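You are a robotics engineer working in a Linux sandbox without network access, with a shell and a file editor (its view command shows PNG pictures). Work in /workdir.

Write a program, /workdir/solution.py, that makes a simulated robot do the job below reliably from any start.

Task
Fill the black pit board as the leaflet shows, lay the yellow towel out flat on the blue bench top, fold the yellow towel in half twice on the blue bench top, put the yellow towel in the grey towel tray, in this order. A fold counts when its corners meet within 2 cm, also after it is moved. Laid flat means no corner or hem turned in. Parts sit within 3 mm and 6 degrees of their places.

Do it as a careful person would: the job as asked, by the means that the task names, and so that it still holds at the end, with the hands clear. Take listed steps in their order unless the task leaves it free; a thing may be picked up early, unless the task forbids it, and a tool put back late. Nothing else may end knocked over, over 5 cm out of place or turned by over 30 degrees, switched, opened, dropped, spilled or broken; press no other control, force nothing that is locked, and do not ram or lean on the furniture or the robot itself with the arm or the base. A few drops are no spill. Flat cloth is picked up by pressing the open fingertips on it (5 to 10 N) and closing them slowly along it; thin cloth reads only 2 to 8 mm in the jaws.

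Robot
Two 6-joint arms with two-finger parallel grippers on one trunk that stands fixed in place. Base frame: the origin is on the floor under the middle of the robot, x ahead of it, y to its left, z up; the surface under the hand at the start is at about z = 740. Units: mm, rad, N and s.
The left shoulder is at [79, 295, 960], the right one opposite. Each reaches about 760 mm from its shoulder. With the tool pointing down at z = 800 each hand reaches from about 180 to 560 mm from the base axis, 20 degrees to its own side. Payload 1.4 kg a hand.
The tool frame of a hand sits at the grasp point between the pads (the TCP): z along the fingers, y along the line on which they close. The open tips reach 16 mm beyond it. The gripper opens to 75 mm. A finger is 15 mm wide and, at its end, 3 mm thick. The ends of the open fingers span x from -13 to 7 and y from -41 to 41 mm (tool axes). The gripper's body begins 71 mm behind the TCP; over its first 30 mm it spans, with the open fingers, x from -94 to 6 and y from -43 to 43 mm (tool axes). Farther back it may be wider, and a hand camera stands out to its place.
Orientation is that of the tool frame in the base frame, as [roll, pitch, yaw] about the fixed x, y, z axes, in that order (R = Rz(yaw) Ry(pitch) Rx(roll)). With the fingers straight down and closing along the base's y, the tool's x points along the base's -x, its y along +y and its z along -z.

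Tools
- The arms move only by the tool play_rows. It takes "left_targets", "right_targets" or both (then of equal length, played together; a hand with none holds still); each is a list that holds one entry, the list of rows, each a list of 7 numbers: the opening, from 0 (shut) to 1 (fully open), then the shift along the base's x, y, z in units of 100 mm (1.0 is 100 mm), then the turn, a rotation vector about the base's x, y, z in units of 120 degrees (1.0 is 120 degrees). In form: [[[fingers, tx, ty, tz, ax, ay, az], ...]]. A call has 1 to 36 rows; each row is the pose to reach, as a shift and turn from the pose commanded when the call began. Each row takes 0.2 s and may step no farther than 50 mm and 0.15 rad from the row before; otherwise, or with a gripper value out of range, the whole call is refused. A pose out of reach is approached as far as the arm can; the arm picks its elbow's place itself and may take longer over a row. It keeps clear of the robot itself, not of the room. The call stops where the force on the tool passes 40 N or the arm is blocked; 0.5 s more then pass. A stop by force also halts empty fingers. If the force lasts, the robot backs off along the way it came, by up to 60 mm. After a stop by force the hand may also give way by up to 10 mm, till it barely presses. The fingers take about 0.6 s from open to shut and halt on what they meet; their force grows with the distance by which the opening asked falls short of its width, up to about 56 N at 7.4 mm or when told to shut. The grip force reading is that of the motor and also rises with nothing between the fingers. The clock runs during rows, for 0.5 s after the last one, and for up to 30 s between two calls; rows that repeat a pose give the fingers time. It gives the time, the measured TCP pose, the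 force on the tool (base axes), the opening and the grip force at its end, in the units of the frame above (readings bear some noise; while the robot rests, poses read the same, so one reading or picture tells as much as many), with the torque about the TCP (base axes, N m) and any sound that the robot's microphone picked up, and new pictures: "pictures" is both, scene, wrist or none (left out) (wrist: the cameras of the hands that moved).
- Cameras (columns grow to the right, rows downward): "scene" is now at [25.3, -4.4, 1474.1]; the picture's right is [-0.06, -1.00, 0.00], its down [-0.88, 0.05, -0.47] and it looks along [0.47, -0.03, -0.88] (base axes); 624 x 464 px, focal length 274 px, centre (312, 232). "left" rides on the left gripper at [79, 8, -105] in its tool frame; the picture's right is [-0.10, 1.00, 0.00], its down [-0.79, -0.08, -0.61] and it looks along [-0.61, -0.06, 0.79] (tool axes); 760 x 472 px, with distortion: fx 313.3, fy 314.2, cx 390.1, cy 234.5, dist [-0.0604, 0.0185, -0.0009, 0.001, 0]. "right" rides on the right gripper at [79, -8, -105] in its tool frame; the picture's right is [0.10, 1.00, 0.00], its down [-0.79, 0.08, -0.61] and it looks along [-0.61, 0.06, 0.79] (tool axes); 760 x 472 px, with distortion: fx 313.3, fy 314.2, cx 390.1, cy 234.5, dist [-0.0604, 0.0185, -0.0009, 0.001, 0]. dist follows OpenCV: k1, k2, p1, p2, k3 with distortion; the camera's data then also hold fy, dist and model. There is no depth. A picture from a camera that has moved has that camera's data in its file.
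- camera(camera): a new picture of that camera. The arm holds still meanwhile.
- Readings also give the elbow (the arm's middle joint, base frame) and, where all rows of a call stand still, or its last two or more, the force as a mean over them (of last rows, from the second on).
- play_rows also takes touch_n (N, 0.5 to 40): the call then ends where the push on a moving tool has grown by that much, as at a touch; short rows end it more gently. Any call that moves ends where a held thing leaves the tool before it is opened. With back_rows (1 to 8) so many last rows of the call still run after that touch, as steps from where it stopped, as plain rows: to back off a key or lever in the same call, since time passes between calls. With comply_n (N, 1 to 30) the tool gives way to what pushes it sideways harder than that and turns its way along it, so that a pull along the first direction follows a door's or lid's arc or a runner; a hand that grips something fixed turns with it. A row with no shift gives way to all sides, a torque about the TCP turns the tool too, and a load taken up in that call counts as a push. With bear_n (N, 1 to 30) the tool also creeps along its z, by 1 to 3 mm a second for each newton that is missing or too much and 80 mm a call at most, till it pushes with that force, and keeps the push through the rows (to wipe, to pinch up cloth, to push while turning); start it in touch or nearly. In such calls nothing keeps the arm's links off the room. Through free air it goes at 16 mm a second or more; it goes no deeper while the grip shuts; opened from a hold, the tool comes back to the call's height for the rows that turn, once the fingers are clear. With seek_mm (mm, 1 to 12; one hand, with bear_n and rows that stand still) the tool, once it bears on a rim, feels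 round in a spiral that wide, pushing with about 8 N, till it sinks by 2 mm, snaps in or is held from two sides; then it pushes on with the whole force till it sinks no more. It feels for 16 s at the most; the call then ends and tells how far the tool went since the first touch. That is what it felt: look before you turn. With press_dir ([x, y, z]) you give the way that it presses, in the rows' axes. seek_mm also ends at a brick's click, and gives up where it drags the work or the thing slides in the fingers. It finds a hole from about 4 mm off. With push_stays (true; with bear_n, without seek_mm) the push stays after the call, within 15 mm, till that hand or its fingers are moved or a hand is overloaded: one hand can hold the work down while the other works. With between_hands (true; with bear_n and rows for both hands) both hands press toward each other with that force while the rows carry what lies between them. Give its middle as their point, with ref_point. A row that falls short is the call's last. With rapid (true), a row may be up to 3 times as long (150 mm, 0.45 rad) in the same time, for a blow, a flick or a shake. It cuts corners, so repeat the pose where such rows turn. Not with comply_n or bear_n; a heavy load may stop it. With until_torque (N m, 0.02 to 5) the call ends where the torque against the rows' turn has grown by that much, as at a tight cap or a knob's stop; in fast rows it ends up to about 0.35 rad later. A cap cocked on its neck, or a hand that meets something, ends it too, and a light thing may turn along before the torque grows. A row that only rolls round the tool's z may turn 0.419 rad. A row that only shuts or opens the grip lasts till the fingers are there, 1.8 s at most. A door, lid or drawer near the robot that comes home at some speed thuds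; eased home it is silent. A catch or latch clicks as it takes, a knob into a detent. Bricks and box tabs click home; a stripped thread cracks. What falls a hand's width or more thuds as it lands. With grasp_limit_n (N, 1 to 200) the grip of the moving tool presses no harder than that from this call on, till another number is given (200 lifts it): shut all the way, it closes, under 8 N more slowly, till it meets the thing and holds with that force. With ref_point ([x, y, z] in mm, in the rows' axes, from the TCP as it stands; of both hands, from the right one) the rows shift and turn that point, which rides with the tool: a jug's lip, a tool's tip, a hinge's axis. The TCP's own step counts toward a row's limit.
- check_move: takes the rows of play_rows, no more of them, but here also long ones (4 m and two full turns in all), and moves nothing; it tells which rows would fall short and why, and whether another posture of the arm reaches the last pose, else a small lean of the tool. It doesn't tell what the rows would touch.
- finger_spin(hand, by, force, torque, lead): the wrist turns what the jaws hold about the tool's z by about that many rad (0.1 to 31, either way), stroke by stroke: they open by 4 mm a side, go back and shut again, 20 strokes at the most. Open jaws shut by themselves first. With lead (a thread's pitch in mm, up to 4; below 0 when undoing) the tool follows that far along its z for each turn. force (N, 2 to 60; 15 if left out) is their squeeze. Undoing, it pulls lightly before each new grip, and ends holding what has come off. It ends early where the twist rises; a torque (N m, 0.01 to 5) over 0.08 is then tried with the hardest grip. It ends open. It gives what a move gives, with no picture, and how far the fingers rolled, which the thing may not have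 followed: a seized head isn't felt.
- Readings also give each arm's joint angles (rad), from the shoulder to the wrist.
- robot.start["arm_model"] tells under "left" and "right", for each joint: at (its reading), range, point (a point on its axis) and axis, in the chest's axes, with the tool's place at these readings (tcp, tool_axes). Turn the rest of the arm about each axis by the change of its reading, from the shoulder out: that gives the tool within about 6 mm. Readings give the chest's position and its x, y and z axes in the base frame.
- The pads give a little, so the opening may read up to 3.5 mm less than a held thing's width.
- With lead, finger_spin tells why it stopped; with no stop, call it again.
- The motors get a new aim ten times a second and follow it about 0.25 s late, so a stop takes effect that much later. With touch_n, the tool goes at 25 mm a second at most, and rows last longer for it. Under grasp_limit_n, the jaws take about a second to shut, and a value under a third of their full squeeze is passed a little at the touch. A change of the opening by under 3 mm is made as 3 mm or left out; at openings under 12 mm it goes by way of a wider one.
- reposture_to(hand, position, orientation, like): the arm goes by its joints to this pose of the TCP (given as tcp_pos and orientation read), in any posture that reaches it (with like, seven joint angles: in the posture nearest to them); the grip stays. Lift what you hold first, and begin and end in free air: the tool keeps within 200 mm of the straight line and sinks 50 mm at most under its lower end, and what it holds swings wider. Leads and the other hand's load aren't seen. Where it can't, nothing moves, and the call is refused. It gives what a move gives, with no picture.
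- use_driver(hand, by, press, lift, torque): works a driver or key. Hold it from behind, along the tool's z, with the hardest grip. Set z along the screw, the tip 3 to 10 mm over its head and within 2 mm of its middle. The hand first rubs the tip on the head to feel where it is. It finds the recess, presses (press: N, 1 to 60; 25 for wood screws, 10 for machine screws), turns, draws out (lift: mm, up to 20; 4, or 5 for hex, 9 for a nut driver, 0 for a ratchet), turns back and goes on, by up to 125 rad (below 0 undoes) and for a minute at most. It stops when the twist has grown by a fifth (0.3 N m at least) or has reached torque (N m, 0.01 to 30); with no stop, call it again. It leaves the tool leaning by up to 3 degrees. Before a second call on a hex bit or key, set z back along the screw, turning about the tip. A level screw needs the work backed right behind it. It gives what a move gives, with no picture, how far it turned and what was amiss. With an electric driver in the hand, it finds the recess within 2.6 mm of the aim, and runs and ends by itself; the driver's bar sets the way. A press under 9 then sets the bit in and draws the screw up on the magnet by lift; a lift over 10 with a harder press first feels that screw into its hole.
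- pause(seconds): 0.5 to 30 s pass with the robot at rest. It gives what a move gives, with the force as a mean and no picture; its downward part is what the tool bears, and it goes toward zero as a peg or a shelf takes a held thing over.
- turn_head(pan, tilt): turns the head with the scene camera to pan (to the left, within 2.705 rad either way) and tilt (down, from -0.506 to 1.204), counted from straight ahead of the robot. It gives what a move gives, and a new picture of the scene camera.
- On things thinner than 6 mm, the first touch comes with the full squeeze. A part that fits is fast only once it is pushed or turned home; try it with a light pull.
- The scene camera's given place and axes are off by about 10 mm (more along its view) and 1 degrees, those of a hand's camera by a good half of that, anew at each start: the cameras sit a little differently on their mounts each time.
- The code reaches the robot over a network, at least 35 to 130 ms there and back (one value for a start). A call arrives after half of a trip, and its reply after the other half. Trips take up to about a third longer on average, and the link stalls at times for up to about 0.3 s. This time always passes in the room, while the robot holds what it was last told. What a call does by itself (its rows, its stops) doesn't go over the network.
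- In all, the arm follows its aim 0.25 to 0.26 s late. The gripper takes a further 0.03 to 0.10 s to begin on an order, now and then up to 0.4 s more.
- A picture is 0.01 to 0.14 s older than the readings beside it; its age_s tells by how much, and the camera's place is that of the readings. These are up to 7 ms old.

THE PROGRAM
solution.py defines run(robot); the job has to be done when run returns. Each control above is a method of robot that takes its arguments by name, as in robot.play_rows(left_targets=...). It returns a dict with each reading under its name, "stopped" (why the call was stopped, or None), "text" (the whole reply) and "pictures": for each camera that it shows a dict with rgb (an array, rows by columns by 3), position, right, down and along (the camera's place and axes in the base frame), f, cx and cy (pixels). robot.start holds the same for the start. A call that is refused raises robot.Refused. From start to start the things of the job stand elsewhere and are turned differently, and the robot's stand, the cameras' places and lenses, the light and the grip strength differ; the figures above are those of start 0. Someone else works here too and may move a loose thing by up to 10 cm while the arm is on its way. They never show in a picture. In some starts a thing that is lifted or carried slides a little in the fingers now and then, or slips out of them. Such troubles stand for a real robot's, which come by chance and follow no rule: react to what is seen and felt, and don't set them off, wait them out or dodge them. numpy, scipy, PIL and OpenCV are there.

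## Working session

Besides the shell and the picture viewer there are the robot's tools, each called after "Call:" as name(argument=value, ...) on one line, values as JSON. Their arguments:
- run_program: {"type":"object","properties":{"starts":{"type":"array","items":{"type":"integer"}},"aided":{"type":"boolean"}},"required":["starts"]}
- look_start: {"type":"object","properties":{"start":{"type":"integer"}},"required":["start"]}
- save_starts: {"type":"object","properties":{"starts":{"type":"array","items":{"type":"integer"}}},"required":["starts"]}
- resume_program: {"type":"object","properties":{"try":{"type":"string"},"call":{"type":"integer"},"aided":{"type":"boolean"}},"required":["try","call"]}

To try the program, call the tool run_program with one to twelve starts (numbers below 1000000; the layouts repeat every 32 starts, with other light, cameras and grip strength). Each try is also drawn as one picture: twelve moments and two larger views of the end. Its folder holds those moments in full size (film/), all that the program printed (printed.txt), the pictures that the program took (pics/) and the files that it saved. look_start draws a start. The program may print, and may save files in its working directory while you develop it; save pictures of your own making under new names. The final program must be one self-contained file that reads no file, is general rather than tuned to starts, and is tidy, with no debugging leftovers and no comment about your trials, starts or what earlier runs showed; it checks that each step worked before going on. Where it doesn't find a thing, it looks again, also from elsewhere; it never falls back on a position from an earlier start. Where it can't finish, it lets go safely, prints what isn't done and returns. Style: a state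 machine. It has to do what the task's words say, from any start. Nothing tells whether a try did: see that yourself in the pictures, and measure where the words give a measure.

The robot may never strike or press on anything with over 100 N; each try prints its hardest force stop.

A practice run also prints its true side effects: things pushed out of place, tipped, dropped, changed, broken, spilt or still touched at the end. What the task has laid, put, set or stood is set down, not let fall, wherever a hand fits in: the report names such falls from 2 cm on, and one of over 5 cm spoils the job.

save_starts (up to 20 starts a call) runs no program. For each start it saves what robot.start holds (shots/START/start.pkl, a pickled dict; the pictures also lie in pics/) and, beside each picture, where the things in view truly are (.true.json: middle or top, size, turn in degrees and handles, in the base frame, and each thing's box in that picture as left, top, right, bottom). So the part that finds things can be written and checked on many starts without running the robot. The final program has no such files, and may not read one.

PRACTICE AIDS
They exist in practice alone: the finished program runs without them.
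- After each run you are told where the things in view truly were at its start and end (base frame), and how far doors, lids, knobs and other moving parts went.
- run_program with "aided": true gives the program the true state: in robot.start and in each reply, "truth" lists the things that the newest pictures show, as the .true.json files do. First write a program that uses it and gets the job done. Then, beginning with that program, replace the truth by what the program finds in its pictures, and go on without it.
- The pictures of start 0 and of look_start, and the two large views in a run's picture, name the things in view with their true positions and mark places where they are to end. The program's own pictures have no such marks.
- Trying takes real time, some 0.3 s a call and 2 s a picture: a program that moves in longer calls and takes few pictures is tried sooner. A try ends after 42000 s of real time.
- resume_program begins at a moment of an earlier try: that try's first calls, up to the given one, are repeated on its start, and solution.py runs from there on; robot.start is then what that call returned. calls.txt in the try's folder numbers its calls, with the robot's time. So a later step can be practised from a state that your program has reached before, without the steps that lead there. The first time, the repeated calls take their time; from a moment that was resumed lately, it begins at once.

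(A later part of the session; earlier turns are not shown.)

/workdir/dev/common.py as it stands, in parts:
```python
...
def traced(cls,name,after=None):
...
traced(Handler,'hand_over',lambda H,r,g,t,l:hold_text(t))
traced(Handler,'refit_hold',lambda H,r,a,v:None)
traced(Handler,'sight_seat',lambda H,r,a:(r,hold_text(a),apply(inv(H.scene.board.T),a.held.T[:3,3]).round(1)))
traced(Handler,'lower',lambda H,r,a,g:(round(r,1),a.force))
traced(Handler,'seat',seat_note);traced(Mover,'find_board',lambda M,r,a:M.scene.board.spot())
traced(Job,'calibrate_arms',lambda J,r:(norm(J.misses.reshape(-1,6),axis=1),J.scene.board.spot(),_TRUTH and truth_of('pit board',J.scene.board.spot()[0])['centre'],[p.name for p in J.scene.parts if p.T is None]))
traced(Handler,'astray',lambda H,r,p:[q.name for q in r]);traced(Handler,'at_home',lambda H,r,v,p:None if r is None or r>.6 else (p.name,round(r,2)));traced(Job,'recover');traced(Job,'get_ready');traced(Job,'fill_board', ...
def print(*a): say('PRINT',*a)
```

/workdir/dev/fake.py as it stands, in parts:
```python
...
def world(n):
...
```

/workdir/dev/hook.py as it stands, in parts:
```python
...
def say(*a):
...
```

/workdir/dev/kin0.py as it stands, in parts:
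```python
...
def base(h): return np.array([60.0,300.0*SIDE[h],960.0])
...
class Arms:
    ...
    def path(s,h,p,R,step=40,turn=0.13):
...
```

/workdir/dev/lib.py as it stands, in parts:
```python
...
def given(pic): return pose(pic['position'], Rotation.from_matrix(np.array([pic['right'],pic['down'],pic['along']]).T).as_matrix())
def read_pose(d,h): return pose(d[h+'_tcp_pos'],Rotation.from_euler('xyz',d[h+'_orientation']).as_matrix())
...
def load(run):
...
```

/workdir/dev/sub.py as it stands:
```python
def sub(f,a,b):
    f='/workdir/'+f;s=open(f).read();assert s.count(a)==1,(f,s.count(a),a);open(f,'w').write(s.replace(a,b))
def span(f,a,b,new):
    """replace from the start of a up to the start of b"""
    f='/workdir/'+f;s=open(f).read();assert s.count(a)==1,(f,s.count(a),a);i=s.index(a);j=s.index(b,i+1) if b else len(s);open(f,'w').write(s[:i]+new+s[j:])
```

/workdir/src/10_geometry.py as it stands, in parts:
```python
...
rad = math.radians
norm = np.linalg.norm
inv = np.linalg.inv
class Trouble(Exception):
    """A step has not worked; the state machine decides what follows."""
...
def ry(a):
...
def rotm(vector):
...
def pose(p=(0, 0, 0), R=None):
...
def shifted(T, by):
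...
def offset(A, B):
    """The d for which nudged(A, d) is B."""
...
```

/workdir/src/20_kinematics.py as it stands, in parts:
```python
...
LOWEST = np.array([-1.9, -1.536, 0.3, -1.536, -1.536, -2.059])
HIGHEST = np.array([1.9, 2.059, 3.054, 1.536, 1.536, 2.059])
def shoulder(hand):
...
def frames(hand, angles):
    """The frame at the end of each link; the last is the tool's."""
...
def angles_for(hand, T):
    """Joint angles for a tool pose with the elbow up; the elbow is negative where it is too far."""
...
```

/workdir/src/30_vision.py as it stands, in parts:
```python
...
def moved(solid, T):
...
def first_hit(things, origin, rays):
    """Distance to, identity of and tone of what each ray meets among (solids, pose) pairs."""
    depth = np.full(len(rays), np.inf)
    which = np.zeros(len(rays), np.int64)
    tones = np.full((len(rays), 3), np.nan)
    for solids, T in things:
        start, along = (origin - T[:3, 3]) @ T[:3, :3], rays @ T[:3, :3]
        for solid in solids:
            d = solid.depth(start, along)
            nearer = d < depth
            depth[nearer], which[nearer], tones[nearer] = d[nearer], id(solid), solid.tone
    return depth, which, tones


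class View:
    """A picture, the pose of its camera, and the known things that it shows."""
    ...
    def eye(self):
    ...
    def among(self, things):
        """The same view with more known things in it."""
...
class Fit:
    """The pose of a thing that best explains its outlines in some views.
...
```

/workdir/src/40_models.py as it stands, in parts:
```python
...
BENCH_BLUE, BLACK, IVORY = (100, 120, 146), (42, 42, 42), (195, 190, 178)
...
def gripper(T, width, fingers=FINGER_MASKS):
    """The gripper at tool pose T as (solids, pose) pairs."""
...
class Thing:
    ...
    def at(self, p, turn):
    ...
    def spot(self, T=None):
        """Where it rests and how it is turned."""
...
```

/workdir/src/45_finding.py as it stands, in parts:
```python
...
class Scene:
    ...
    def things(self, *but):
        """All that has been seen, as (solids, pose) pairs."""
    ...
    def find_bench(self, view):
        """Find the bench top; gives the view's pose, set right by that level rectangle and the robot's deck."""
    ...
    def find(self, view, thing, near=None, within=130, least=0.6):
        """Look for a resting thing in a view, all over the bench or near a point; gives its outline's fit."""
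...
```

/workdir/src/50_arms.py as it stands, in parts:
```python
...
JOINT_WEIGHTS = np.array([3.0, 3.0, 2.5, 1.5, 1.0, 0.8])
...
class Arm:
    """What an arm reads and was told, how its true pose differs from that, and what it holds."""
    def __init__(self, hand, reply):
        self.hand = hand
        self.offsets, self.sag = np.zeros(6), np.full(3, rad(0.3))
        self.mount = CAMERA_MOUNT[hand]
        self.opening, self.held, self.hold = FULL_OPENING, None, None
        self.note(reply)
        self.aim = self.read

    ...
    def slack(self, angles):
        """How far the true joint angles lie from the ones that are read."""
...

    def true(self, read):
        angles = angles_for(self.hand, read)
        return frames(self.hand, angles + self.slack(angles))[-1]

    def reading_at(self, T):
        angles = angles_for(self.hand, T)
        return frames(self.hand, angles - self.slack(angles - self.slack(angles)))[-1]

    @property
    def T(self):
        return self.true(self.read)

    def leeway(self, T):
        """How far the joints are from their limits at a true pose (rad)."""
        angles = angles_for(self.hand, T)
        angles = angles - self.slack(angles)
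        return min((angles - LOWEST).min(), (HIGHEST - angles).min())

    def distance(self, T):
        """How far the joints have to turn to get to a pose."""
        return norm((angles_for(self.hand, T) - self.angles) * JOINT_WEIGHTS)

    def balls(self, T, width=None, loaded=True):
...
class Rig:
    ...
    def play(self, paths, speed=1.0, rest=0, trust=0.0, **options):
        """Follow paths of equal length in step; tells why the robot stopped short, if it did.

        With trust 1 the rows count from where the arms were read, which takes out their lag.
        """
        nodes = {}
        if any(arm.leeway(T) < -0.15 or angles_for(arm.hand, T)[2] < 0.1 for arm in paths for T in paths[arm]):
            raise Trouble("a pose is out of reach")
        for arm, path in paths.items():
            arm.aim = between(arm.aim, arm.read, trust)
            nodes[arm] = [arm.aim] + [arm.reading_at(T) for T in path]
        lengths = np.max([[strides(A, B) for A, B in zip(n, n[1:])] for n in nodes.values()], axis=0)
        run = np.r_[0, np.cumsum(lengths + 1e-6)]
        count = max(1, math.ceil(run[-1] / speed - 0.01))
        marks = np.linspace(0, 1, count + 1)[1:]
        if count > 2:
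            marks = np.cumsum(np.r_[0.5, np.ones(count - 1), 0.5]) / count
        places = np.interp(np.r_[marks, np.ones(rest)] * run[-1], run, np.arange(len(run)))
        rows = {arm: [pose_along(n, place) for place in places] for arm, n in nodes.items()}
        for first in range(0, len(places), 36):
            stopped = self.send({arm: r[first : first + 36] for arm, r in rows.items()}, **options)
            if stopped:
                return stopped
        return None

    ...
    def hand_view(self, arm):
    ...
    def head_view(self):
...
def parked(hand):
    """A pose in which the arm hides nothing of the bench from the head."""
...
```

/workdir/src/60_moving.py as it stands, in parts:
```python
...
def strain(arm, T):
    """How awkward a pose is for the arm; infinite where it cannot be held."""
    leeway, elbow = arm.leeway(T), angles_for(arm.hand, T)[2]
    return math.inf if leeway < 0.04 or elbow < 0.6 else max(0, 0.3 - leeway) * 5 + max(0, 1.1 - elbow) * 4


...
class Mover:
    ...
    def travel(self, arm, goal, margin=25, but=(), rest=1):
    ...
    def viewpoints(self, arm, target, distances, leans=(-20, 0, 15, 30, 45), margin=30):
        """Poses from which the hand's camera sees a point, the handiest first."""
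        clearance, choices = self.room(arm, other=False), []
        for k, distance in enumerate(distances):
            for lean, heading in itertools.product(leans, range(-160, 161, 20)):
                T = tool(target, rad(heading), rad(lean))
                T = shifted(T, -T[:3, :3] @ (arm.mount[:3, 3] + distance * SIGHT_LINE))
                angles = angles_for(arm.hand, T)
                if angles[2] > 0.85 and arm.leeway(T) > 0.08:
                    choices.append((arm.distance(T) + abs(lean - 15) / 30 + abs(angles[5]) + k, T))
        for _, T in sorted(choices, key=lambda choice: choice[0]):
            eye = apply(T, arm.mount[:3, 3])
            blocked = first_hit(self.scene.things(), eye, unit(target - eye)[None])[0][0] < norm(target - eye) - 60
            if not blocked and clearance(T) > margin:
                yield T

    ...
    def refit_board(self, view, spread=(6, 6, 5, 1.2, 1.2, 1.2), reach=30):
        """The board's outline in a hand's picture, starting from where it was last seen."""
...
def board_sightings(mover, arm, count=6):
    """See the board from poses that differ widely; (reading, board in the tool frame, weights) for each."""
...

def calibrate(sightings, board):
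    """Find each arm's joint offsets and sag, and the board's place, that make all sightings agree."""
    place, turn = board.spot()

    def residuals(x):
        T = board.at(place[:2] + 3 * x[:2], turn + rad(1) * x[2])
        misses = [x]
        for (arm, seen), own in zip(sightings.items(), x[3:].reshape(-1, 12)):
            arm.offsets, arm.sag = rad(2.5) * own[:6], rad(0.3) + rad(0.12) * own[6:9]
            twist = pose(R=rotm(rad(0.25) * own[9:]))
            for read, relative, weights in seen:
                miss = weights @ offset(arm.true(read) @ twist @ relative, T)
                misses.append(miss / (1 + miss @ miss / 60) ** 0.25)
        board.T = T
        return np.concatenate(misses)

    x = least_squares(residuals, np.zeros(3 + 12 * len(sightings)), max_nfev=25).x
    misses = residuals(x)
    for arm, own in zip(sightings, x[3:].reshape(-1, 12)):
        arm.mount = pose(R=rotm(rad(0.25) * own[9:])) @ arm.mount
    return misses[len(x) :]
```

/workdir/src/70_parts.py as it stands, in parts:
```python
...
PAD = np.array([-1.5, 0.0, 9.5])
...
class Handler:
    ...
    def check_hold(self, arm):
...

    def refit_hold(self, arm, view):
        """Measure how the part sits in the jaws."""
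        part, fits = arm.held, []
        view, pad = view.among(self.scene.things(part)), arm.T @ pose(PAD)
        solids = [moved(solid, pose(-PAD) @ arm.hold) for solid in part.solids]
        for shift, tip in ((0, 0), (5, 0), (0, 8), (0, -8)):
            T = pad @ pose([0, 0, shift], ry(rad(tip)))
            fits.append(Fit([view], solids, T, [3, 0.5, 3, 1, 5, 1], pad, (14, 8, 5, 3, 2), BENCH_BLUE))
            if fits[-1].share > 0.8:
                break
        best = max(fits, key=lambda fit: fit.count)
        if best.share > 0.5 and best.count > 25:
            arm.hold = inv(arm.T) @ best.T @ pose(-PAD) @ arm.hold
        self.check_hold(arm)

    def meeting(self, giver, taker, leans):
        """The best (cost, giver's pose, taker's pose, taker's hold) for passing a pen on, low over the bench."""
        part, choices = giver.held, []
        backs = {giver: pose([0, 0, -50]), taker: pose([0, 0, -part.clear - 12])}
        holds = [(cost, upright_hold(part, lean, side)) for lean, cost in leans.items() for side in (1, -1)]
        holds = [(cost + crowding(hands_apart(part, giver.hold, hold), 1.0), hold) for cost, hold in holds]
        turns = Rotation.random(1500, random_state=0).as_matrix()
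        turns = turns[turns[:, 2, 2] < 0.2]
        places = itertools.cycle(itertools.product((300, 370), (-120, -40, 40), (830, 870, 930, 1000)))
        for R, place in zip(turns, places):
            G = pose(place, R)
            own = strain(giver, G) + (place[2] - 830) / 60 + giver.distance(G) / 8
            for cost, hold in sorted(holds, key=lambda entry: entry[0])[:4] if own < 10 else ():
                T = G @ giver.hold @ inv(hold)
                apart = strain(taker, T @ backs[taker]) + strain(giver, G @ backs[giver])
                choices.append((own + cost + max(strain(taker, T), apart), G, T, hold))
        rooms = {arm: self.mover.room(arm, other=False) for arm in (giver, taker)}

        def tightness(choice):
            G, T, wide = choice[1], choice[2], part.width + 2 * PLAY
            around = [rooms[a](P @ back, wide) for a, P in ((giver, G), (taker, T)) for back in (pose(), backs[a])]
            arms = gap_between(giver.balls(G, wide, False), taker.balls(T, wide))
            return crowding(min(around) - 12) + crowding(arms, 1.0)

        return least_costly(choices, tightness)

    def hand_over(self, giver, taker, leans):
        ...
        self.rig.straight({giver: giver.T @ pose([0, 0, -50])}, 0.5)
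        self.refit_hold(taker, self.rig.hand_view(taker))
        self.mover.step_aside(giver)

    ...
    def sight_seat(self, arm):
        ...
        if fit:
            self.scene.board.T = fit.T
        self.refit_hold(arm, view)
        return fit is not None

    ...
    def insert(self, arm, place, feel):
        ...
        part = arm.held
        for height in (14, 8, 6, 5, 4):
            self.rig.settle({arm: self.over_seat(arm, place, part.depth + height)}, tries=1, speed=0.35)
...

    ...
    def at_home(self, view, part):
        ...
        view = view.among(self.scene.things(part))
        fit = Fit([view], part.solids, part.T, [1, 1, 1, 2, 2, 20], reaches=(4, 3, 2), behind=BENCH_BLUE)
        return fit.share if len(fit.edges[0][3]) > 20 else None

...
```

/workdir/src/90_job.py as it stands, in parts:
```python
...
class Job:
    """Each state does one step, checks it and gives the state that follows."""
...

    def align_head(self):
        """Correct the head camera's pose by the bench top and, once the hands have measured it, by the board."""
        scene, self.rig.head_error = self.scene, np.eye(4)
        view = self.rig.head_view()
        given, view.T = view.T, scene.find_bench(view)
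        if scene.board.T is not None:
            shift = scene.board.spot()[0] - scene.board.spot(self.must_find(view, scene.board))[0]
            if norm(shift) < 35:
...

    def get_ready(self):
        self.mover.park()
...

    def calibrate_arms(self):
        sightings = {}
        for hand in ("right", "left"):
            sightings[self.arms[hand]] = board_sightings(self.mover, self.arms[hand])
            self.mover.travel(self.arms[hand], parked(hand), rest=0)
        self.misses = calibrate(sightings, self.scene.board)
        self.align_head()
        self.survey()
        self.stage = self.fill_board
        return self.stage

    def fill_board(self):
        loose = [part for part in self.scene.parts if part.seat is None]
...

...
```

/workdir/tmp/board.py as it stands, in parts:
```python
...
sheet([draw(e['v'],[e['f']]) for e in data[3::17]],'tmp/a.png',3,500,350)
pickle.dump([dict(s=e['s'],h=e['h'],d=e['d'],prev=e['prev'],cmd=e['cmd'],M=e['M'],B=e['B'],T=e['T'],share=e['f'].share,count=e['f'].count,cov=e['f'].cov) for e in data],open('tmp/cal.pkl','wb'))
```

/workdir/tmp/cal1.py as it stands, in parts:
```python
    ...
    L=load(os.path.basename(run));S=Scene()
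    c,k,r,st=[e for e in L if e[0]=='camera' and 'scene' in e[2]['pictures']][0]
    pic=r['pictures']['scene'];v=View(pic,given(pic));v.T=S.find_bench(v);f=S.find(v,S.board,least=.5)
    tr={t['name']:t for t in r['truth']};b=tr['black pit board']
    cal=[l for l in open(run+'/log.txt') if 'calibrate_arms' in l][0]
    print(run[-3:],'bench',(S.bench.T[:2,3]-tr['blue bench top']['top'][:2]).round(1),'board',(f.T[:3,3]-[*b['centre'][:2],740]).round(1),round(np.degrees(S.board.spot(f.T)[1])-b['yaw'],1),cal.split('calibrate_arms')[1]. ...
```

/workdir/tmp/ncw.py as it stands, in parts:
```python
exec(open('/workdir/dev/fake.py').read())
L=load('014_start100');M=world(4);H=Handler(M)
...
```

View /workdir/tmp/a.png

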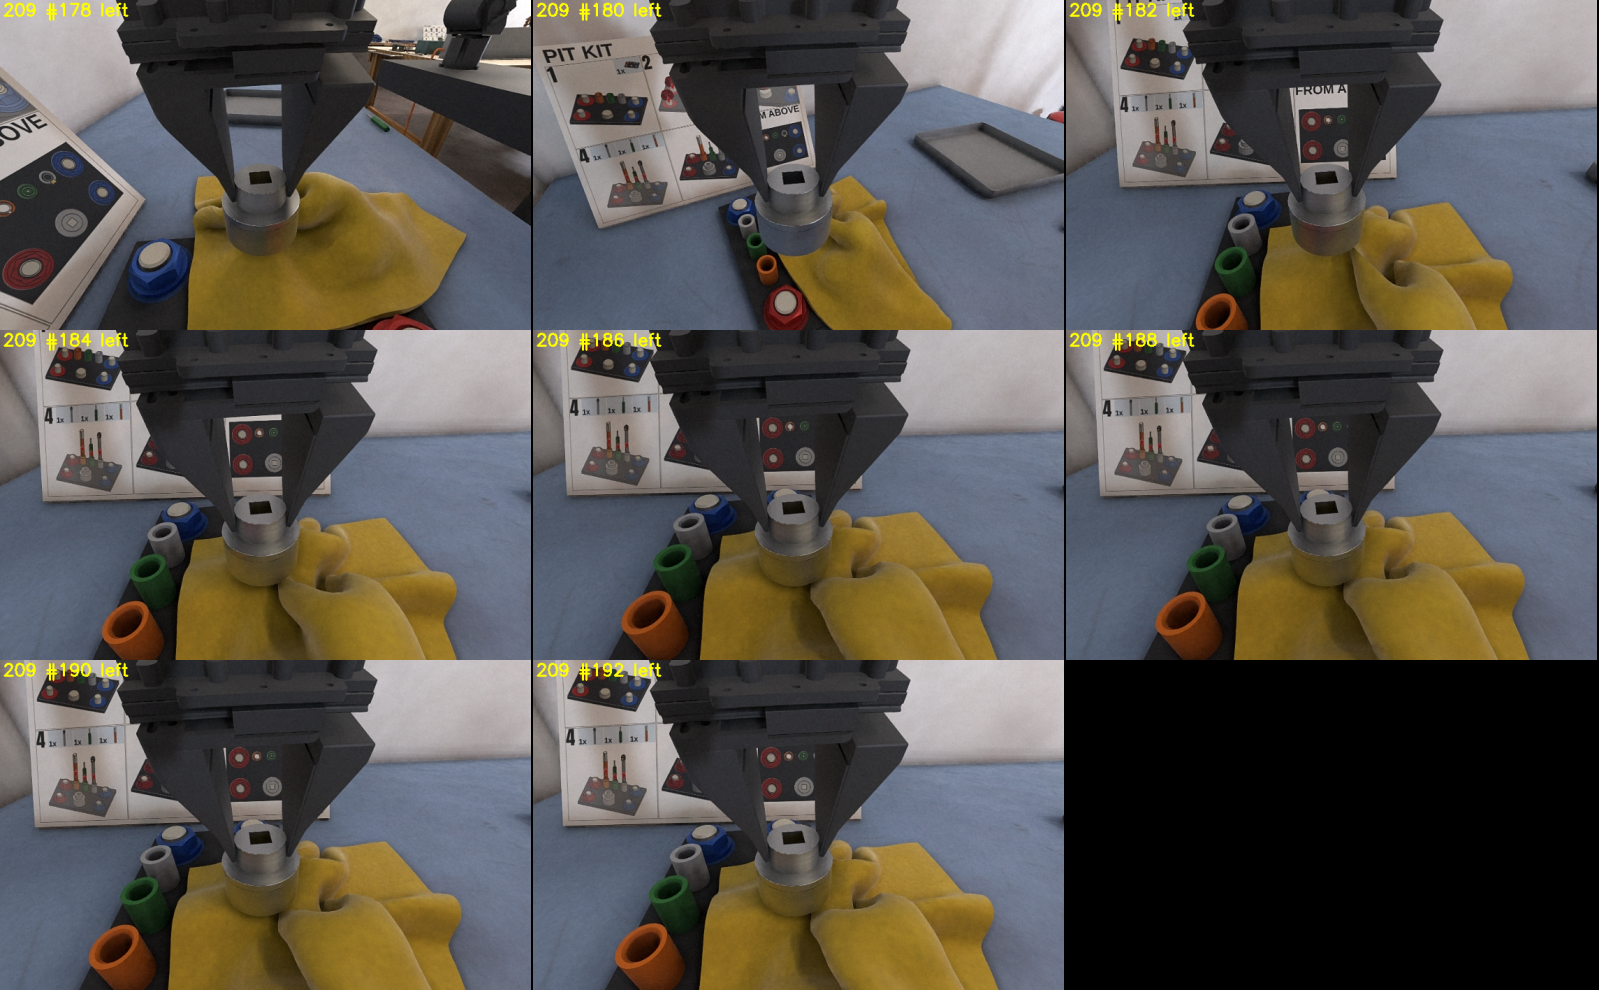

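```bash
cd /workdir; cat > tmp/cal2.py <<'E'
exec(open('/workdir/dev/fake.py').read())
OUT={}
for run in sorted(glob.glob('runs/01[45]*')):
    L=load(os.path.basename(run));n0=[int(l.split('#')[1].split()[0]) for l in open(run+'/log.txt') if 'calibrate_arms (' in l]
    if not n0: continue
    M=world(int(run.split('start')[1])%32);S=M.scene;b=[t for t in L[4][2]['truth'] if 'board' in t['name']][0]
    pic=L[4][2]['pictures']['scene'];v=View(pic,given(pic));v.T=S.find_bench(v);f=S.find(v,S.board,least=.5)
    S.board.T=S.board.at(b['centre'],S.board.spot(f.T)[1]);si={'left':[],'right':[]}
    for c,k,r,st in L[7:n0[0]]:
        h=list(r.get('pictures',{'scene':0}) or ['scene'])[0]
        if c=='camera' and h!='scene':
            s=st[h];fit=M.refit_board(View(r['pictures'][h],s['T']@s['mount'],gripper(s['T'],s['width'])),(40,40,40,6,6,6),90)
            if fit and fit.count>100: si[h].append((read_pose(r,h),inv(s['T'])@fit.T,fit.cov,s['mount']))
    OUT[run[5:]]=(S.board.T,si)
pickle.dump(OUT,open('tmp/cal.pkl','wb'))
E
python tmp/cal2.py; cat > tmp/cal3.py <<'E'
exec(open('/workdir/dev/fake.py').read())
D=pickle.load(open('tmp/cal.pkl','rb'));M=world(0)
def solve(B,arm,seen,extra):
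    def res(x):
        arm.offsets,arm.sag=rad(2.5)*x[:6],rad(.3)+rad(.12)*x[6:9]
        tw=pose(extra[0]*x[12:15],rotm(rad(extra[1])*x[9:12]));base=pose(shoulder(arm.hand))@pose(extra[2]*x[15:18],rotm(rad(extra[3])*x[18:21]))@pose(-shoulder(arm.hand))
        m=[x]
        for read,rel,cov,mount in seen:
            W=np.linalg.cholesky(inv(cov/4+np.diag([.3]*3+[.001]*3)**2)).T
            c=inv(mount)@rel;c[:3,3]*=1+extra[4]*x[21]
            m.append(W@offset(base@arm.true(read)@tw@mount@c,B))
        return np.concatenate(m)
    r=least_squares(res,np.zeros(22),max_nfev=30);return 2*r.cost,r.x
if __name__=='__main__':
  for run,(B,si) in D.items():
    print(run,end=' ')
    for h in si:
        print(h[0],len(si[h]),[round(solve(B,M.arms[h],si[h],e)[0]) for e in ((0,.25,0,0,0),(3,.25,0,0,0),(3,1,0,0,0),(0,.25,6,0,0),(0,.25,0,1.5,0),(0,.25,0,0,.01),(3,1,6,1.5,.01))],end=' ')
    print()
E
python tmp/cal3.py
```

```text
Traceback (most recent call last):
  File "/workdir/tmp/cal2.py", line 13, in <module>
    if fit and fit.count>100: si[h].append((read_pose(r,h),inv(s['T'])@fit.T,fit.cov,s['mount']))
                                            ~~~~~~~~~^^^^^
  File "<string>", line 6, in read_pose
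KeyError: 'right_tcp_pos'
Traceback (most recent call last):
  File "/workdir/tmp/cal3.py", line 15, in <module>
    for run,(B,si) in D.items():
                      ^^^^^^^
AttributeError: 'list' object has no attribute 'items'
```

```bash
cd /workdir; python - <<'E'
exec(open('dev/sub.py').read())
sub('tmp/cal2.py',"        if c=='camera' and h!='scene':","        if 'left_tcp_pos' in r: R={**R,**r}\n        if 'right_tcp_pos' in r: R={**R,**r}\n        if c=='camera' and h!='scene':")
sub('tmp/cal2.py',"read_pose(r,h)","read_pose(R,h)");sub('tmp/cal2.py',"OUT={}","OUT={};R={}")
E
python tmp/cal2.py; python tmp/cal3.py
```

```text
014_start100 l 6 [197, 100, 99, 100, 196, 98, 64] r 6 [112, 96, 94, 78, 93, 107, 54] 
014_start101 l 6 [174, 65, 63, 44, 170, 63, 26] r 4 [67, 46, 43, 57, 63, 35, 21] 
014_start106 l 6 [2116, 1172, 1169, 65, 1885, 962, 57] r 6 [487, 109, 104, 65, 400, 383, 48] 
014_start107 l 6 [2435, 1003, 1001, 94, 1709, 1222, 70] r 4 [14, 13, 12, 13, 11, 14, 10] 
014_start112 l 6 [114, 89, 86, 85, 97, 99, 49] r 6 [311, 143, 143, 115, 275, 192, 100] 
015_start132 l 6 [343, 260, 259, 183, 321, 314, 122] r 6 [269, 149, 149, 100, 133, 211, 64] 
015_start139 l 6 [2739, 820, 819, 102, 1957, 811, 69] r 6 [83, 79, 78, 71, 61, 82, 35] 
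015_start153 l 6 [594, 379, 376, 94, 385, 401, 59] r 6 [327, 128, 126, 90, 272, 272, 34] 
015_start170 l 6 [2505, 1071, 1069, 88, 2043, 1264, 66] r 6 [438, 110, 102, 76, 340, 316, 46] 
015_start186 l 6 [133, 101, 101, 99, 70, 133, 44] r 6 [220, 149, 146, 79, 211, 194, 57] 
015_start209 l 6 [592, 271, 266, 166, 519, 274, 67] r 6 [1420, 440, 436, 126, 1011, 642, 53] 
015_start219 l 6 [706, 368, 362, 139, 706, 412, 123] r 2 [13, 10, 9, 9, 9, 13, 8] 
```

```bash
cd /workdir; cat > tmp/cal4.py <<'E'
exec(open('/workdir/tmp/cal3.py').read().split("if __name__")[0])
for run,(B,si) in D.items():
    r=load(run)[0][2];print(run[4:],r.get('chest position'),end=' ')
    for h in si:
        q=r[h+'_joint angles'];d=read_pose(r,h)[:3,3]-frames(h,q)[-1][:3,3]
        x=solve(B,M.arms[h],si[h],(0,.25,12,0,0))[1]
        print(h[0],'fk',d.round(1),'fit',(12*x[15:18]).round(),end=' ')
    print()
s=pickle.load(open('shots/0/start.pkl','rb'));print(s['arm_model']['left']);print([k for k in s])
E
python tmp/cal4.py
```

```text
start100 [0.1, -0.0, 959.9] l fk [ 430.6   71.1 -112.1] fit [-4. -3.  2.] r fk [ 429.1   79.1 -113.3] fit [5. 1. 1.] 
start101 [-0.1, -0.0, 959.9] l fk [ 431.    70.2 -110.4] fit [ 5. -1. -2.] r fk [ 432.    59.8 -110.8] fit [ 1. -3.  9.] 
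start106 [-0.2, -0.1, 960.1] l fk [ 428.8   76.3 -114.1] fit [18. -5. -1.] r fk [ 431.6   63.7 -110.9] fit [19.  1. -2.] 
start107 [0.1, -0.1, 959.9] l fk [ 431.4   63.2 -108.9] fit [16. -3. -1.] r fk [ 431.1   70.4 -110.1] fit [-3.  1.  4.] 
start112 [0.1, 0.0, 960.0] l fk [ 432.6   66.2 -109.2] fit [-2.  1.  3.] r fk [ 429.4   77.4 -113.5] fit [11.  2. -2.] 
start132 [-0.0, 0.1, 960.0] l fk [ 431.4   67.2 -111.6] fit [-2. -7.  3.] r fk [ 431.3   70.3 -109.3] fit [7. 0. 7.] 
start139 [0.1, 0.0, 960.0] l fk [ 431.1   70.  -110.3] fit [16. -4. -2.] r fk [ 431.1   73.2 -110.3] fit [-2. -1.  2.] 
start153 [0.0, 0.1, 960.0] l fk [ 430.5   73.2 -110.8] fit [7. 6. 2.] r fk [ 431.7   65.4 -111.5] fit [13.  1.  3.] 
start170 [-0.1, -0.0, 960.2] l fk [ 429.4   71.  -112.1] fit [20. -5. -3.] r fk [ 430.8   68.1 -111.4] fit [18.  1. -2.] 
start186 [0.1, -0.0, 960.1] l fk [ 429.2   74.4 -112.8] fit [-2. -2.  5.] r fk [ 429.9   74.4 -113.3] fit [ 7. -2. -4.] 
start209 [0.1, -0.0, 960.0] l fk [ 431.4   70.3 -111.4] fit [ 8.  0. -1.] r fk [ 431.7   65.9 -111.1] fit [20.  7. -3.] 
start219 [0.1, 0.1, 960.0] l fk [ 430.1   72.5 -112.1] fit [ 8. -4.  1.] r fk [ 429.2   73.6 -113.7] fit [ 8. -1. -1.] 
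{'at': [0.26826, 0.21799, 0.0, 1.65667, 1.26955, 1.56364, 0.26896], 'range': [[-2.58309, 3.01942], [-1.53589, 2.05949], [0.0, 0.0], [0.03491, 3.05433], [-1.53589, 1.53589], [0.03491, 3.10669], [-2.05949, 2.05949]], 'point': [[60.0, 300.0, -40.9], [79.3, 294.7, 0.0], [79.3, 294.7, 0.0], [134.3, 279.5, 257.8], [377.0, 212.8, 241.7], [415.0, 202.4, 167.6], [376.7, 212.7, 132.4]], 'axis': [[0.0, 0.0, -1.0], [0.2651, 0.9642, 0.0], [0.0, 0.0, 0.0], [0.2651, 0.9642, 0.0], [0.2651, 0.9642, 0.0], [0.9642, -0.2651, -0.0026], [0.0044, 0.0062, 1.0]], 'slides': [False, False, False, False, False, False, False], 'tcp': [332.1, 211.8, 1.6], 'tool_axes': [[-1.0, -0.0008, 0.0044], [-0.0008, 1.0, -0.0062], [-0.0044, -0.0062, -1.0]]}
['stopped', 'text', 'time', 'left_tcp_pos', 'left_orientation', 'left_ft_force', 'left_torque', 'left_gripper_width', 'left_finger_force', 'left_joint angles', 'left_elbow', 'right_tcp_pos', 'right_orientation', 'right_ft_force', 'right_torque', 'right_gripper_width', 'right_finger_force', 'right_joint angles', 'right_elbow', 'chest position', 'chest axes', 'head pan, tilt', 'pictures', 'arm_model']
```

```bash
cd /workdir; python - <<'E'
exec(open('dev/sub.py').read())
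f='src/50_arms.py'
sub(f,"self.offsets, self.sag = np.zeros(6), np.full(3, rad(0.3))","self.offsets, self.sag, self.shift = np.zeros(6), np.full(3, rad(0.3)), np.zeros(3)")
span(f,"    def true(self, read):","    def distance(self, T):",'''    def true(self, read):
        angles = angles_for(self.hand, read)
        return shifted(frames(self.hand, angles + self.slack(angles))[-1], self.shift)

    def angles_at(self, T):
        """The joint angles that are read at a true pose."""
        angles = angles_for(self.hand, shifted(T, -self.shift))
        return angles - self.slack(angles - self.slack(angles))

    def reading_at(self, T):
        return frames(self.hand, self.angles_at(T))[-1]

    @property
    def T(self):
        return self.true(self.read)

    def leeway(self, T):
        """How far the joints are from their limits at a true pose (rad)."""
        angles = self.angles_at(T)
        return min((angles - LOWEST).min(), (HIGHEST - angles).min())

''')
sub(f,"norm((angles_for(self.hand, T) - self.angles) * JOINT_WEIGHTS)","norm((self.angles_at(T) - self.angles) * JOINT_WEIGHTS)")
sub(f,"arm.leeway(T) < -0.15 or angles_for(arm.hand, T)[2] < 0.1 for","arm.leeway(T) < -0.15 for")
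f='src/60_moving.py'
sub(f,"arm.leeway(T), angles_for(arm.hand, T)[2]","arm.leeway(T), arm.angles_at(T)[2]")
sub(f,'''                angles = angles_for(arm.hand, T)
''','''                angles = arm.angles_at(T)
''')
span(f,"def calibrate(sightings, board):",None,'''def calibrate(arm, sightings, board):
    """Find the joint offsets, the sag and the shift of an arm that make its sightings agree with the head's."""

    def residuals(x):
        arm.offsets, arm.sag, arm.shift = rad(2.5) * x[:6], rad(0.3) + rad(0.12) * x[6:9], [12, 5, 4] * x[9:12]
        twist, misses = pose(R=rotm(rad(0.25) * x[12:])), [x]
        for read, relative, weights in sightings:
            miss = weights @ offset(arm.true(read) @ twist @ relative, board.T)
            misses.append(miss / (1 + miss @ miss / 60) ** 0.25)
        return np.concatenate(misses)

    x = least_squares(residuals, np.zeros(15), max_nfev=25).x
    misses = residuals(x)[len(x) :]
    if np.median(abs(misses)) > 3:
        raise Trouble(f"the sightings of the {arm.hand} hand do not agree")
    arm.mount = pose(R=rotm(rad(0.25) * x[12:])) @ arm.mount
    return misses
''')
f='src/90_job.py'
span(f,"    def align_head(self):","    def get_ready(self):",'''    def align_head(self):
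        """Correct the head camera's pose by the bench top and the robot's deck."""
        self.rig.head_error = np.eye(4)
        view = self.rig.head_view()
        self.rig.head_error = inv(view.T) @ self.scene.find_bench(view)

''')
span(f,"    def calibrate_arms(self):","    def fill_board",'''    def calibrate_arms(self):
        for hand in ("right", "left"):
            arm = self.arms[hand]
            calibrate(arm, board_sightings(self.mover, arm), self.scene.board)
            self.mover.travel(arm, parked(hand), rest=0)
        self.stage = self.fill_board
        return self.stage

''')
f='src/70_parts.py'
span(f,"    def refit_hold(self, arm, view):","    def meeting(",'''    def refit_hold(self, arm, view, only_slips=False):
        """Measure how the part sits in the jaws. A pen that stands in them is seen end on: only slips show."""
        part, fits = arm.held, []
        view, pad = view.among(self.scene.things(part)), arm.T @ pose(PAD)
        solids = [moved(solid, pose(-PAD) @ arm.hold) for solid in part.solids]
        least = 0.5
        if only_slips:
            least = max(0.75, Fit([view], solids, pad, [0.2] * 6, reaches=(3, 2), behind=BENCH_BLUE).share + 0.3)
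        for shift, tip in ((0, 0), (5, 0), (0, 8), (0, -8)) if least < 1 else ():
            T = pad @ pose([0, 0, shift], ry(rad(tip)))
            fits.append(Fit([view], solids, T, [3, 0.5, 3, 1, 5, 1], pad, (14, 8, 5, 3, 2), BENCH_BLUE))
            if fits[-1].share > 0.8:
                break
        best = max(fits, key=lambda fit: fit.count, default=None)
        if best and best.share > least and best.count > 25:
            arm.hold = inv(arm.T) @ best.T @ pose(-PAD) @ arm.hold
        self.check_hold(arm)

''')
sub(f,"        self.refit_hold(taker, self.rig.hand_view(taker))\n","        self.check_hold(taker)\n")
sub(f,"        self.refit_hold(arm, view)\n","        self.refit_hold(arm, view, isinstance(arm.held, Pen))\n")
sub(f,"for height in (14, 8, 6, 5, 4):","for height in (14, 9, 7, 7, 7):")
sub(f,"fit = Fit([view], part.solids, part.T, [1, 1, 1, 2, 2, 20], reaches=(4, 3, 2), behind=BENCH_BLUE)","crisp = [solid for solid in part.solids if not solid.shiny]\n        fit = Fit([view], crisp, part.T, [1, 1, 1, 2, 2, 20], reaches=(4, 3, 2), behind=BENCH_BLUE)")
sub(f,"if len(fit.edges[0][3]) > 20 else None","if len(fit.edges[0][3]) > 14 else None")
f='dev/common.py'
sub(f,"traced(Handler,'refit_hold',lambda H,r,a,v:None)\n","")
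span(f,"traced(Job,'calibrate_arms'","\n","""_cal=calibrate
def calibrate(a,s,b):
    m=_cal(a,s,b);say('calib',a.hand,norm(m.reshape(-1,6),axis=1),a.shift,b.spot()[0],[p.name for p in _J[0].scene.parts if p.T is None])
_J=[];_ji=Job.__init__
def _init(s,r): _ji(s,r);_J.append(s)
Job.__init__=_init""")
E
cat dev/ex7.py; cat tmp/place.py
```

```text
START=int(os.getcwd().split('start')[-1].split('_')[0])
def towel(mover,label,hands=()):
    rig=mover.rig;rig.head_view()
    t=_TRUTH['yellow towel'][-1];c=np.array(t['own_corners'])+mover.shift
    say(label,'open',t['lies_open'],'top',t['top_z'],c.round().astype(int).tolist(),'sides',norm(c-np.roll(c,1,0),axis=1).round())
    for a in hands: rig.hand_view(a)
    return c
def tip(p,heading,lean,z=0):
    return shifted(tool(at_height(p,BENCH+z),heading,rad(lean))@pose([-6.5*np.clip(lean/15,-.85,1),0,-16.2]),0)
def state(arms): return [(a.hand[0],round(float(apply(a.T,[6.5,0,16.2])[2]-BENCH),1),a.width,a.force.tolist()) for a in arms]

def pinch(mover,goals,opening,force=5,rows=2):
    rig=mover.rig
    for a,T in goals.items():
        a.opening=opening
        try: mover.travel(a,shifted(T,UP*45),margin=15,but=(mover.scene.heap,),rest=0)
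        except Trouble as e: say('no way',strain(a,T));rig.straight({a:shifted(T,UP*45)})
    rig.settle({a:shifted(T,UP*20) for a,T in goals.items()},tries=1)
    rig.settle({a:shifted(T,UP*12) for a,T in goals.items()},tries=1)
    rig.send({a:[a.aim]*5 for a in goals},bear_n=force,press_dir=[0,0,-1])
    rig.grip({a:0 for a in goals},rows,bear_n=force,press_dir=[0,0,-1]);say('  shut',state(goals),[(apply(inv(T)@a.T,[0,0,16])-[0,0,16]).round(1) for a,T in goals.items()])
    rig.play({a:[shifted(a.true(a.aim),UP*35)] for a in goals},0.4)
    for a in goals: a.aim=a.read
def release(mover,arms,opening=30):
    rig=mover.rig
    rig.grip({a:opening for a in arms},2)
    rig.straight({a:shifted(a.true(a.aim),UP*60) for a in arms},0.5)
def along(rig,paths,speed,**k):
    P={}
    for a,path in paths.items():
        pts=[a.true(a.aim)]+path;P[a]=[T for A,B in zip(pts,pts[1:]) for T in line(A,B,4)]
    s=rig.play(P,speed,**k);say('  moved',state(paths))
def rolled(T,n,deg):
    p=apply(T,[0,0,14]);return pose(p)@pose(R=rotm(np.cross(UP,n)*rad(deg)))@pose(-p)@T
def run(robot):
  try:
    mover=setup(robot);S=mover.scene;rig=mover.rig;L,R=mover.arms['left'],mover.arms['right']
    mover.shift=(S.board.spot()[0]-truth_of('pit board',S.board.spot()[0])['centre'])*[1,1,0]
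    V=START//32;yc,x0,half=45,325,130
    R.opening=0;mover.travel(R,tip([345,0],rad(90),10,60));along(rig,{R:[tip([345,0],rad(90),10,3),tip([330,-200],rad(90),10,3),tip([330,-200],rad(90),10,80)]},.6)
    for p in S.parts[5:]: p.T=None
    c=towel(mover,'start')
    def inward(k): return unit((unit(c[(k+1)%4]-c[k])+unit(c[k-1]-c[k]))*[1,1,0])
    u=unit((c[2]-c[1])*[1,1,0]);pinch(mover,{L:tip(c[1]+u*14,bearing(u),30)},40)
    along(rig,{L:[tip([400,20],rad(-20),30,50),tip([275,110],rad(-25),30,110)]},0.5)
    c=towel(mover,'dragged');S.heap=None
    w=inward(2);pinch(mover,{R:tip(c[2]+w*22,rad(45),25)},40)
    def pair(x,z,half=half): return {L:tip([x,yc+half],rad(-25),33,z),R:tip([x,yc-half],rad(25),33,z)}
    def go(keys,speed,**k): along(rig,{a:[pair(*key)[a] for key in keys] for a in (L,R)},speed,**k)
    def lay():
        go([(x0+60,200,half-15),(x0-35,300,half)],0.7,rest=2);towel(mover,'hanging')
        go([(x0-20,262),(x0+50,190),(x0+160,90),(x0+245,28),(x0+272,12)],0.55,trust=.7)
        release(mover,[L,R],40);mover.park();return towel(mover,'flat')
    c=lay()
    if V%2==0 or _TRUTH['yellow towel'][-1]['lies_open']<.97:
        pinch(mover,{L:tip(c[1]+inward(1)*22,rad(-10),28),R:tip(c[2]+inward(2)*22,rad(10),28)},40);half=norm(c[1]-c[2])/2-15;c=lay()
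    a,b=(c[1]+c[0])/2,(c[2]+c[3])/2;u=unit((b-a)*[1,1,0]);hd=bearing(u);inset=[25,25,45,45,25,25,25,25][V];op=[40,40,40,40,28,28,55,55][V];roll=35*(V%2)
    G={L:tip(a+u*inset,hd,28),R:tip(b-u*inset,hd+math.pi,30)}
    pinch(mover,G,op);n=np.cross(u,UP)
    def both(keys,speed,**k): along(rig,{q:[rolled(shifted(T,n*x+UP*z),n,r) for x,z,r in keys] for q,T in G.items()},speed,**k)
    both([(0,90,0),(-25,160,0)],0.5,rest=1);towel(mover,'ridge')
    both([(-5,132,0),(35,98,roll/3),(90,48,roll*.7),(135,20,roll),(150,14,roll)],0.4,trust=.7);towel(mover,'over',[L])
    release(mover,[L,R],22);mover.park();c=towel(mover,'once');say('MISS1 along',(c[1]-c[0])@-n,(c[2]-c[3])@-n,'across',(c[1]-c[0])@u,(c[2]-c[3])@u)
    m=c.mean(0)+n*[70,70,70,70,70,70,55,85][V];u=unit((c[2]+c[3]-c[0]-c[1])*[1,1,0]);hd=bearing(np.cross(UP,u));n1=n
    G={R:tip(m,hd,[15,15,0,0,15,15,15,15][V])};pinch(mover,G,[50,50,50,50,70,70,50,50][V],6);n=u
    both([(0,90,0),(-60,175,0)],0.5,rest=1);towel(mover,'ridge2',[R])
    both([(-50,140,0),(-5,103,roll/3),(50,55,roll*.7),(95,27,roll),(115,20,roll)],0.4,trust=.7);towel(mover,'over2',[R])
    release(mover,[R],28);mover.park();c=towel(mover,'twice');say('MISS2',cdist(c[:,:2],c[:,:2]).max(),((c-c.mean(0))@np.array([n,n1]).T).round().tolist())
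    mover.look_at(L,c.mean(0),(220,280))
    mover.step_aside(L);o=c.mean(0);d=unit(n+n1)
    spot,hd,back=[(o+n*112+n1*70,hd,n),(o+d*32,bearing(-d),-d),(o+n*70+n1*70,hd,n),(o+n*112+n1*70,hd,n)][V%4]
    T=tip(spot,hd,15);pinch(mover,{R:T},[60,60,70,75][V%4],8)
    tc=S.tray.spot()[0];reach=[105,160,50,105][V%4];end=tc+back*[40,65,0,40][V%4]
    def at(s,z): return tip(end+back*s,hd,28,z)
    along(rig,{R:[shifted(T,UP*(reach+40)),at(-reach-15,reach+70)]},.5,rest=1);towel(mover,'carried',[R])
    along(rig,{R:[at(-reach-15,reach+15),at(-reach*.7,reach*.7),at(-reach*.25,reach*.3+10),at(0,24)]},.4,trust=.7)
    release(mover,[R],45);mover.park();c=towel(mover,'tray');say('MISS3',cdist(c[:,:2],c[:,:2]).max(),((c-c.mean(0))@np.array([n,n1]).T).round().tolist())
    mover.look_at(R,tc,(260,320))
  except Exception: say(traceback.format_exc())
exec(open('dev/lib.py').read())
ims=[];ALL={}
for s in range(32):
    T={}
    for c in ('left','right','scene'):
        for t in json.load(open(f'shots/{s}/pics/000_{c}.true.json'))['things']: T[t['name']]=t
    ALL[s]=T
    im=np.full((900,1400,3),255,np.uint8);P=lambda p:np.round(np.c_[750-np.array(p)[...,1].ravel(),1000-np.array(p)[...,0].ravel()]).astype(np.int32)
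    def rect(im,c,sz,yaw,col,th=-1):
        q=P(np.array(c[:2])+np.array([[i*sz[0]/2,j*sz[1]/2] for i,j in((-1,-1),(1,-1),(1,1),(-1,1))])@rz(rad(yaw))[:2,:2].T)
        cv2.fillPoly(im,[q],col) if th<0 else cv2.polylines(im,[q],True,col,th)
    free=np.zeros((900,1400),np.uint8);t=T.setdefault('blue bench top',dict(top=[570,0,740],size=[700,1300],yaw=0));rect(im,t['top'],t['size'],t['yaw'],(240,215,190));rect(free,t['top'],t['size'],t['yaw'],1)
    free[1000-175:]=0
    for n in('black pit board','grey towel tray','leaflet'):
        if n not in T: print('no',n,s);continue
        t=T[n];rect(im,t['centre'],t['size'],t['yaw'],{'b':(0,0,0),'g':(130,130,130),'l':(200,200,200)}[n[0]]);rect(free,t['centre'],t['size'],t['yaw'],0)
    t=T['yellow towel'];cv2.fillPoly(im,[P(t['corners'])],(0,220,230))
    for k,c in enumerate(t['own_corners']): cv2.putText(im,str(k),tuple((P(c)[0]+[-12,12]).tolist()),0,1.3,(0,0,200),4)
    # largest square with all corners within reach
    f4=cv2.resize(free,None,fx=.25,fy=.25,interpolation=cv2.INTER_NEAREST).astype(np.float32);best=None
    X,Y=1000-4*np.arange(225)[:,None]+0*np.arange(350),750-4*np.arange(350)[None]+0*np.arange(225)[:,None]
    for size in range(360,200,-10):
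      for yaw in (0,10,-10,20,-20,30,-30,40,-40):
        k=np.zeros((141,141),np.float32);q=np.array([[i*size/8,j*size/8] for i,j in((-1,-1),(1,-1),(1,1),(-1,1))])@rz(rad(yaw))[:2,:2].T
        cv2.fillPoly(k,[np.round(70-q[:,::-1]).astype(np.int32)],1)
        ok=cv2.filter2D(1-f4,-1,k,borderType=cv2.BORDER_REPLICATE)<.5
        far=np.max([np.minimum(np.hypot(X+a-60,Y+b-300),np.hypot(X+a-60,Y+b+300)) for a,b in q*4*280/size],0)
        ok&=(far<620)&(abs(Y)<330)
        if ok.any():
            c=np.where(ok,abs(Y)+X*.5+abs(yaw),1e9);i=np.unravel_index(c.argmin(),c.shape)
            if best is None or c[i]<best[0]: best=(c[i],size,yaw,X[i],Y[i])
      if best: break
    print(s,best and best[1:],'front',T['blue bench top']['top'][0]-350,end=' | ' if s%2==0 else '\n')
    if best: rect(im,best[3:],(290,290),best[2],(0,0,255),4)
    for y in(300,-300): cv2.circle(im,tuple(P([60,y])[0].tolist()),600,(0,160,0),3)
    cv2.line(im,(0,835),(1400,835),(0,0,0),3);cv2.putText(im,str(s),(1200,100),0,3,(0,0,0),6);ims.append(im[100:])
pickle.dump(ALL,open('tmp/all.pkl','wb'))
sheet(ims,'tmp/a.png',5,350,200)
```

```bash
cd /workdir; python tmp/place.py | grep -v "^no" | sed 's/np.int64//g; s/front//g; s/[(),]//g; s/\.0//g' | tr '\n' '|' | cut -c1-1100
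```

```text
0 270 0 356 22  220 | no leaflet 1|1 340 0 388 42  220|2 290 -30 408 -166  198 | no leaflet 3|3 320 0 368 62  198|4 360 -10 468 -42  248 | no leaflet 5|5 340 0 476 -38  298|6 360 0 400 22  220 | 7 260 0 336 2  198|8 340 0 376 -50  198 | no grey towel tray 9|9 360 0 440 2  248|10 360 0 400 -46  220 | 11 360 0 356 -38  148|12 300 0 412 10  248 | no grey towel tray 13|13 360 0 440 -198  248|14 300 0 412 -58  248 | no leaflet 15|15 360 0 388 -54  198|16 330 0 472 -110  298 | no leaflet 17|17 290 10 376 326  198|18 360 0 440 -70  248 | 19 330 0 340 22  148|20 360 0 488 2  298 | no leaflet 21|21 320 0 368 6  198|22 270 -10 364 26  198 | 23 350 -20 432 34  198|24 360 0 440 174  248 | no leaflet 25|25 260 0 304 22  148|26 340 -10 500 326  220 | no leaflet 27|27 360 0 440 202  248|28 360 0 388 -170  198 | no grey towel tray 29|29 360 0 388 -174  198|30 350 0 396 118  220 | no leaflet 31|31 340 0 428 -102  248|
```

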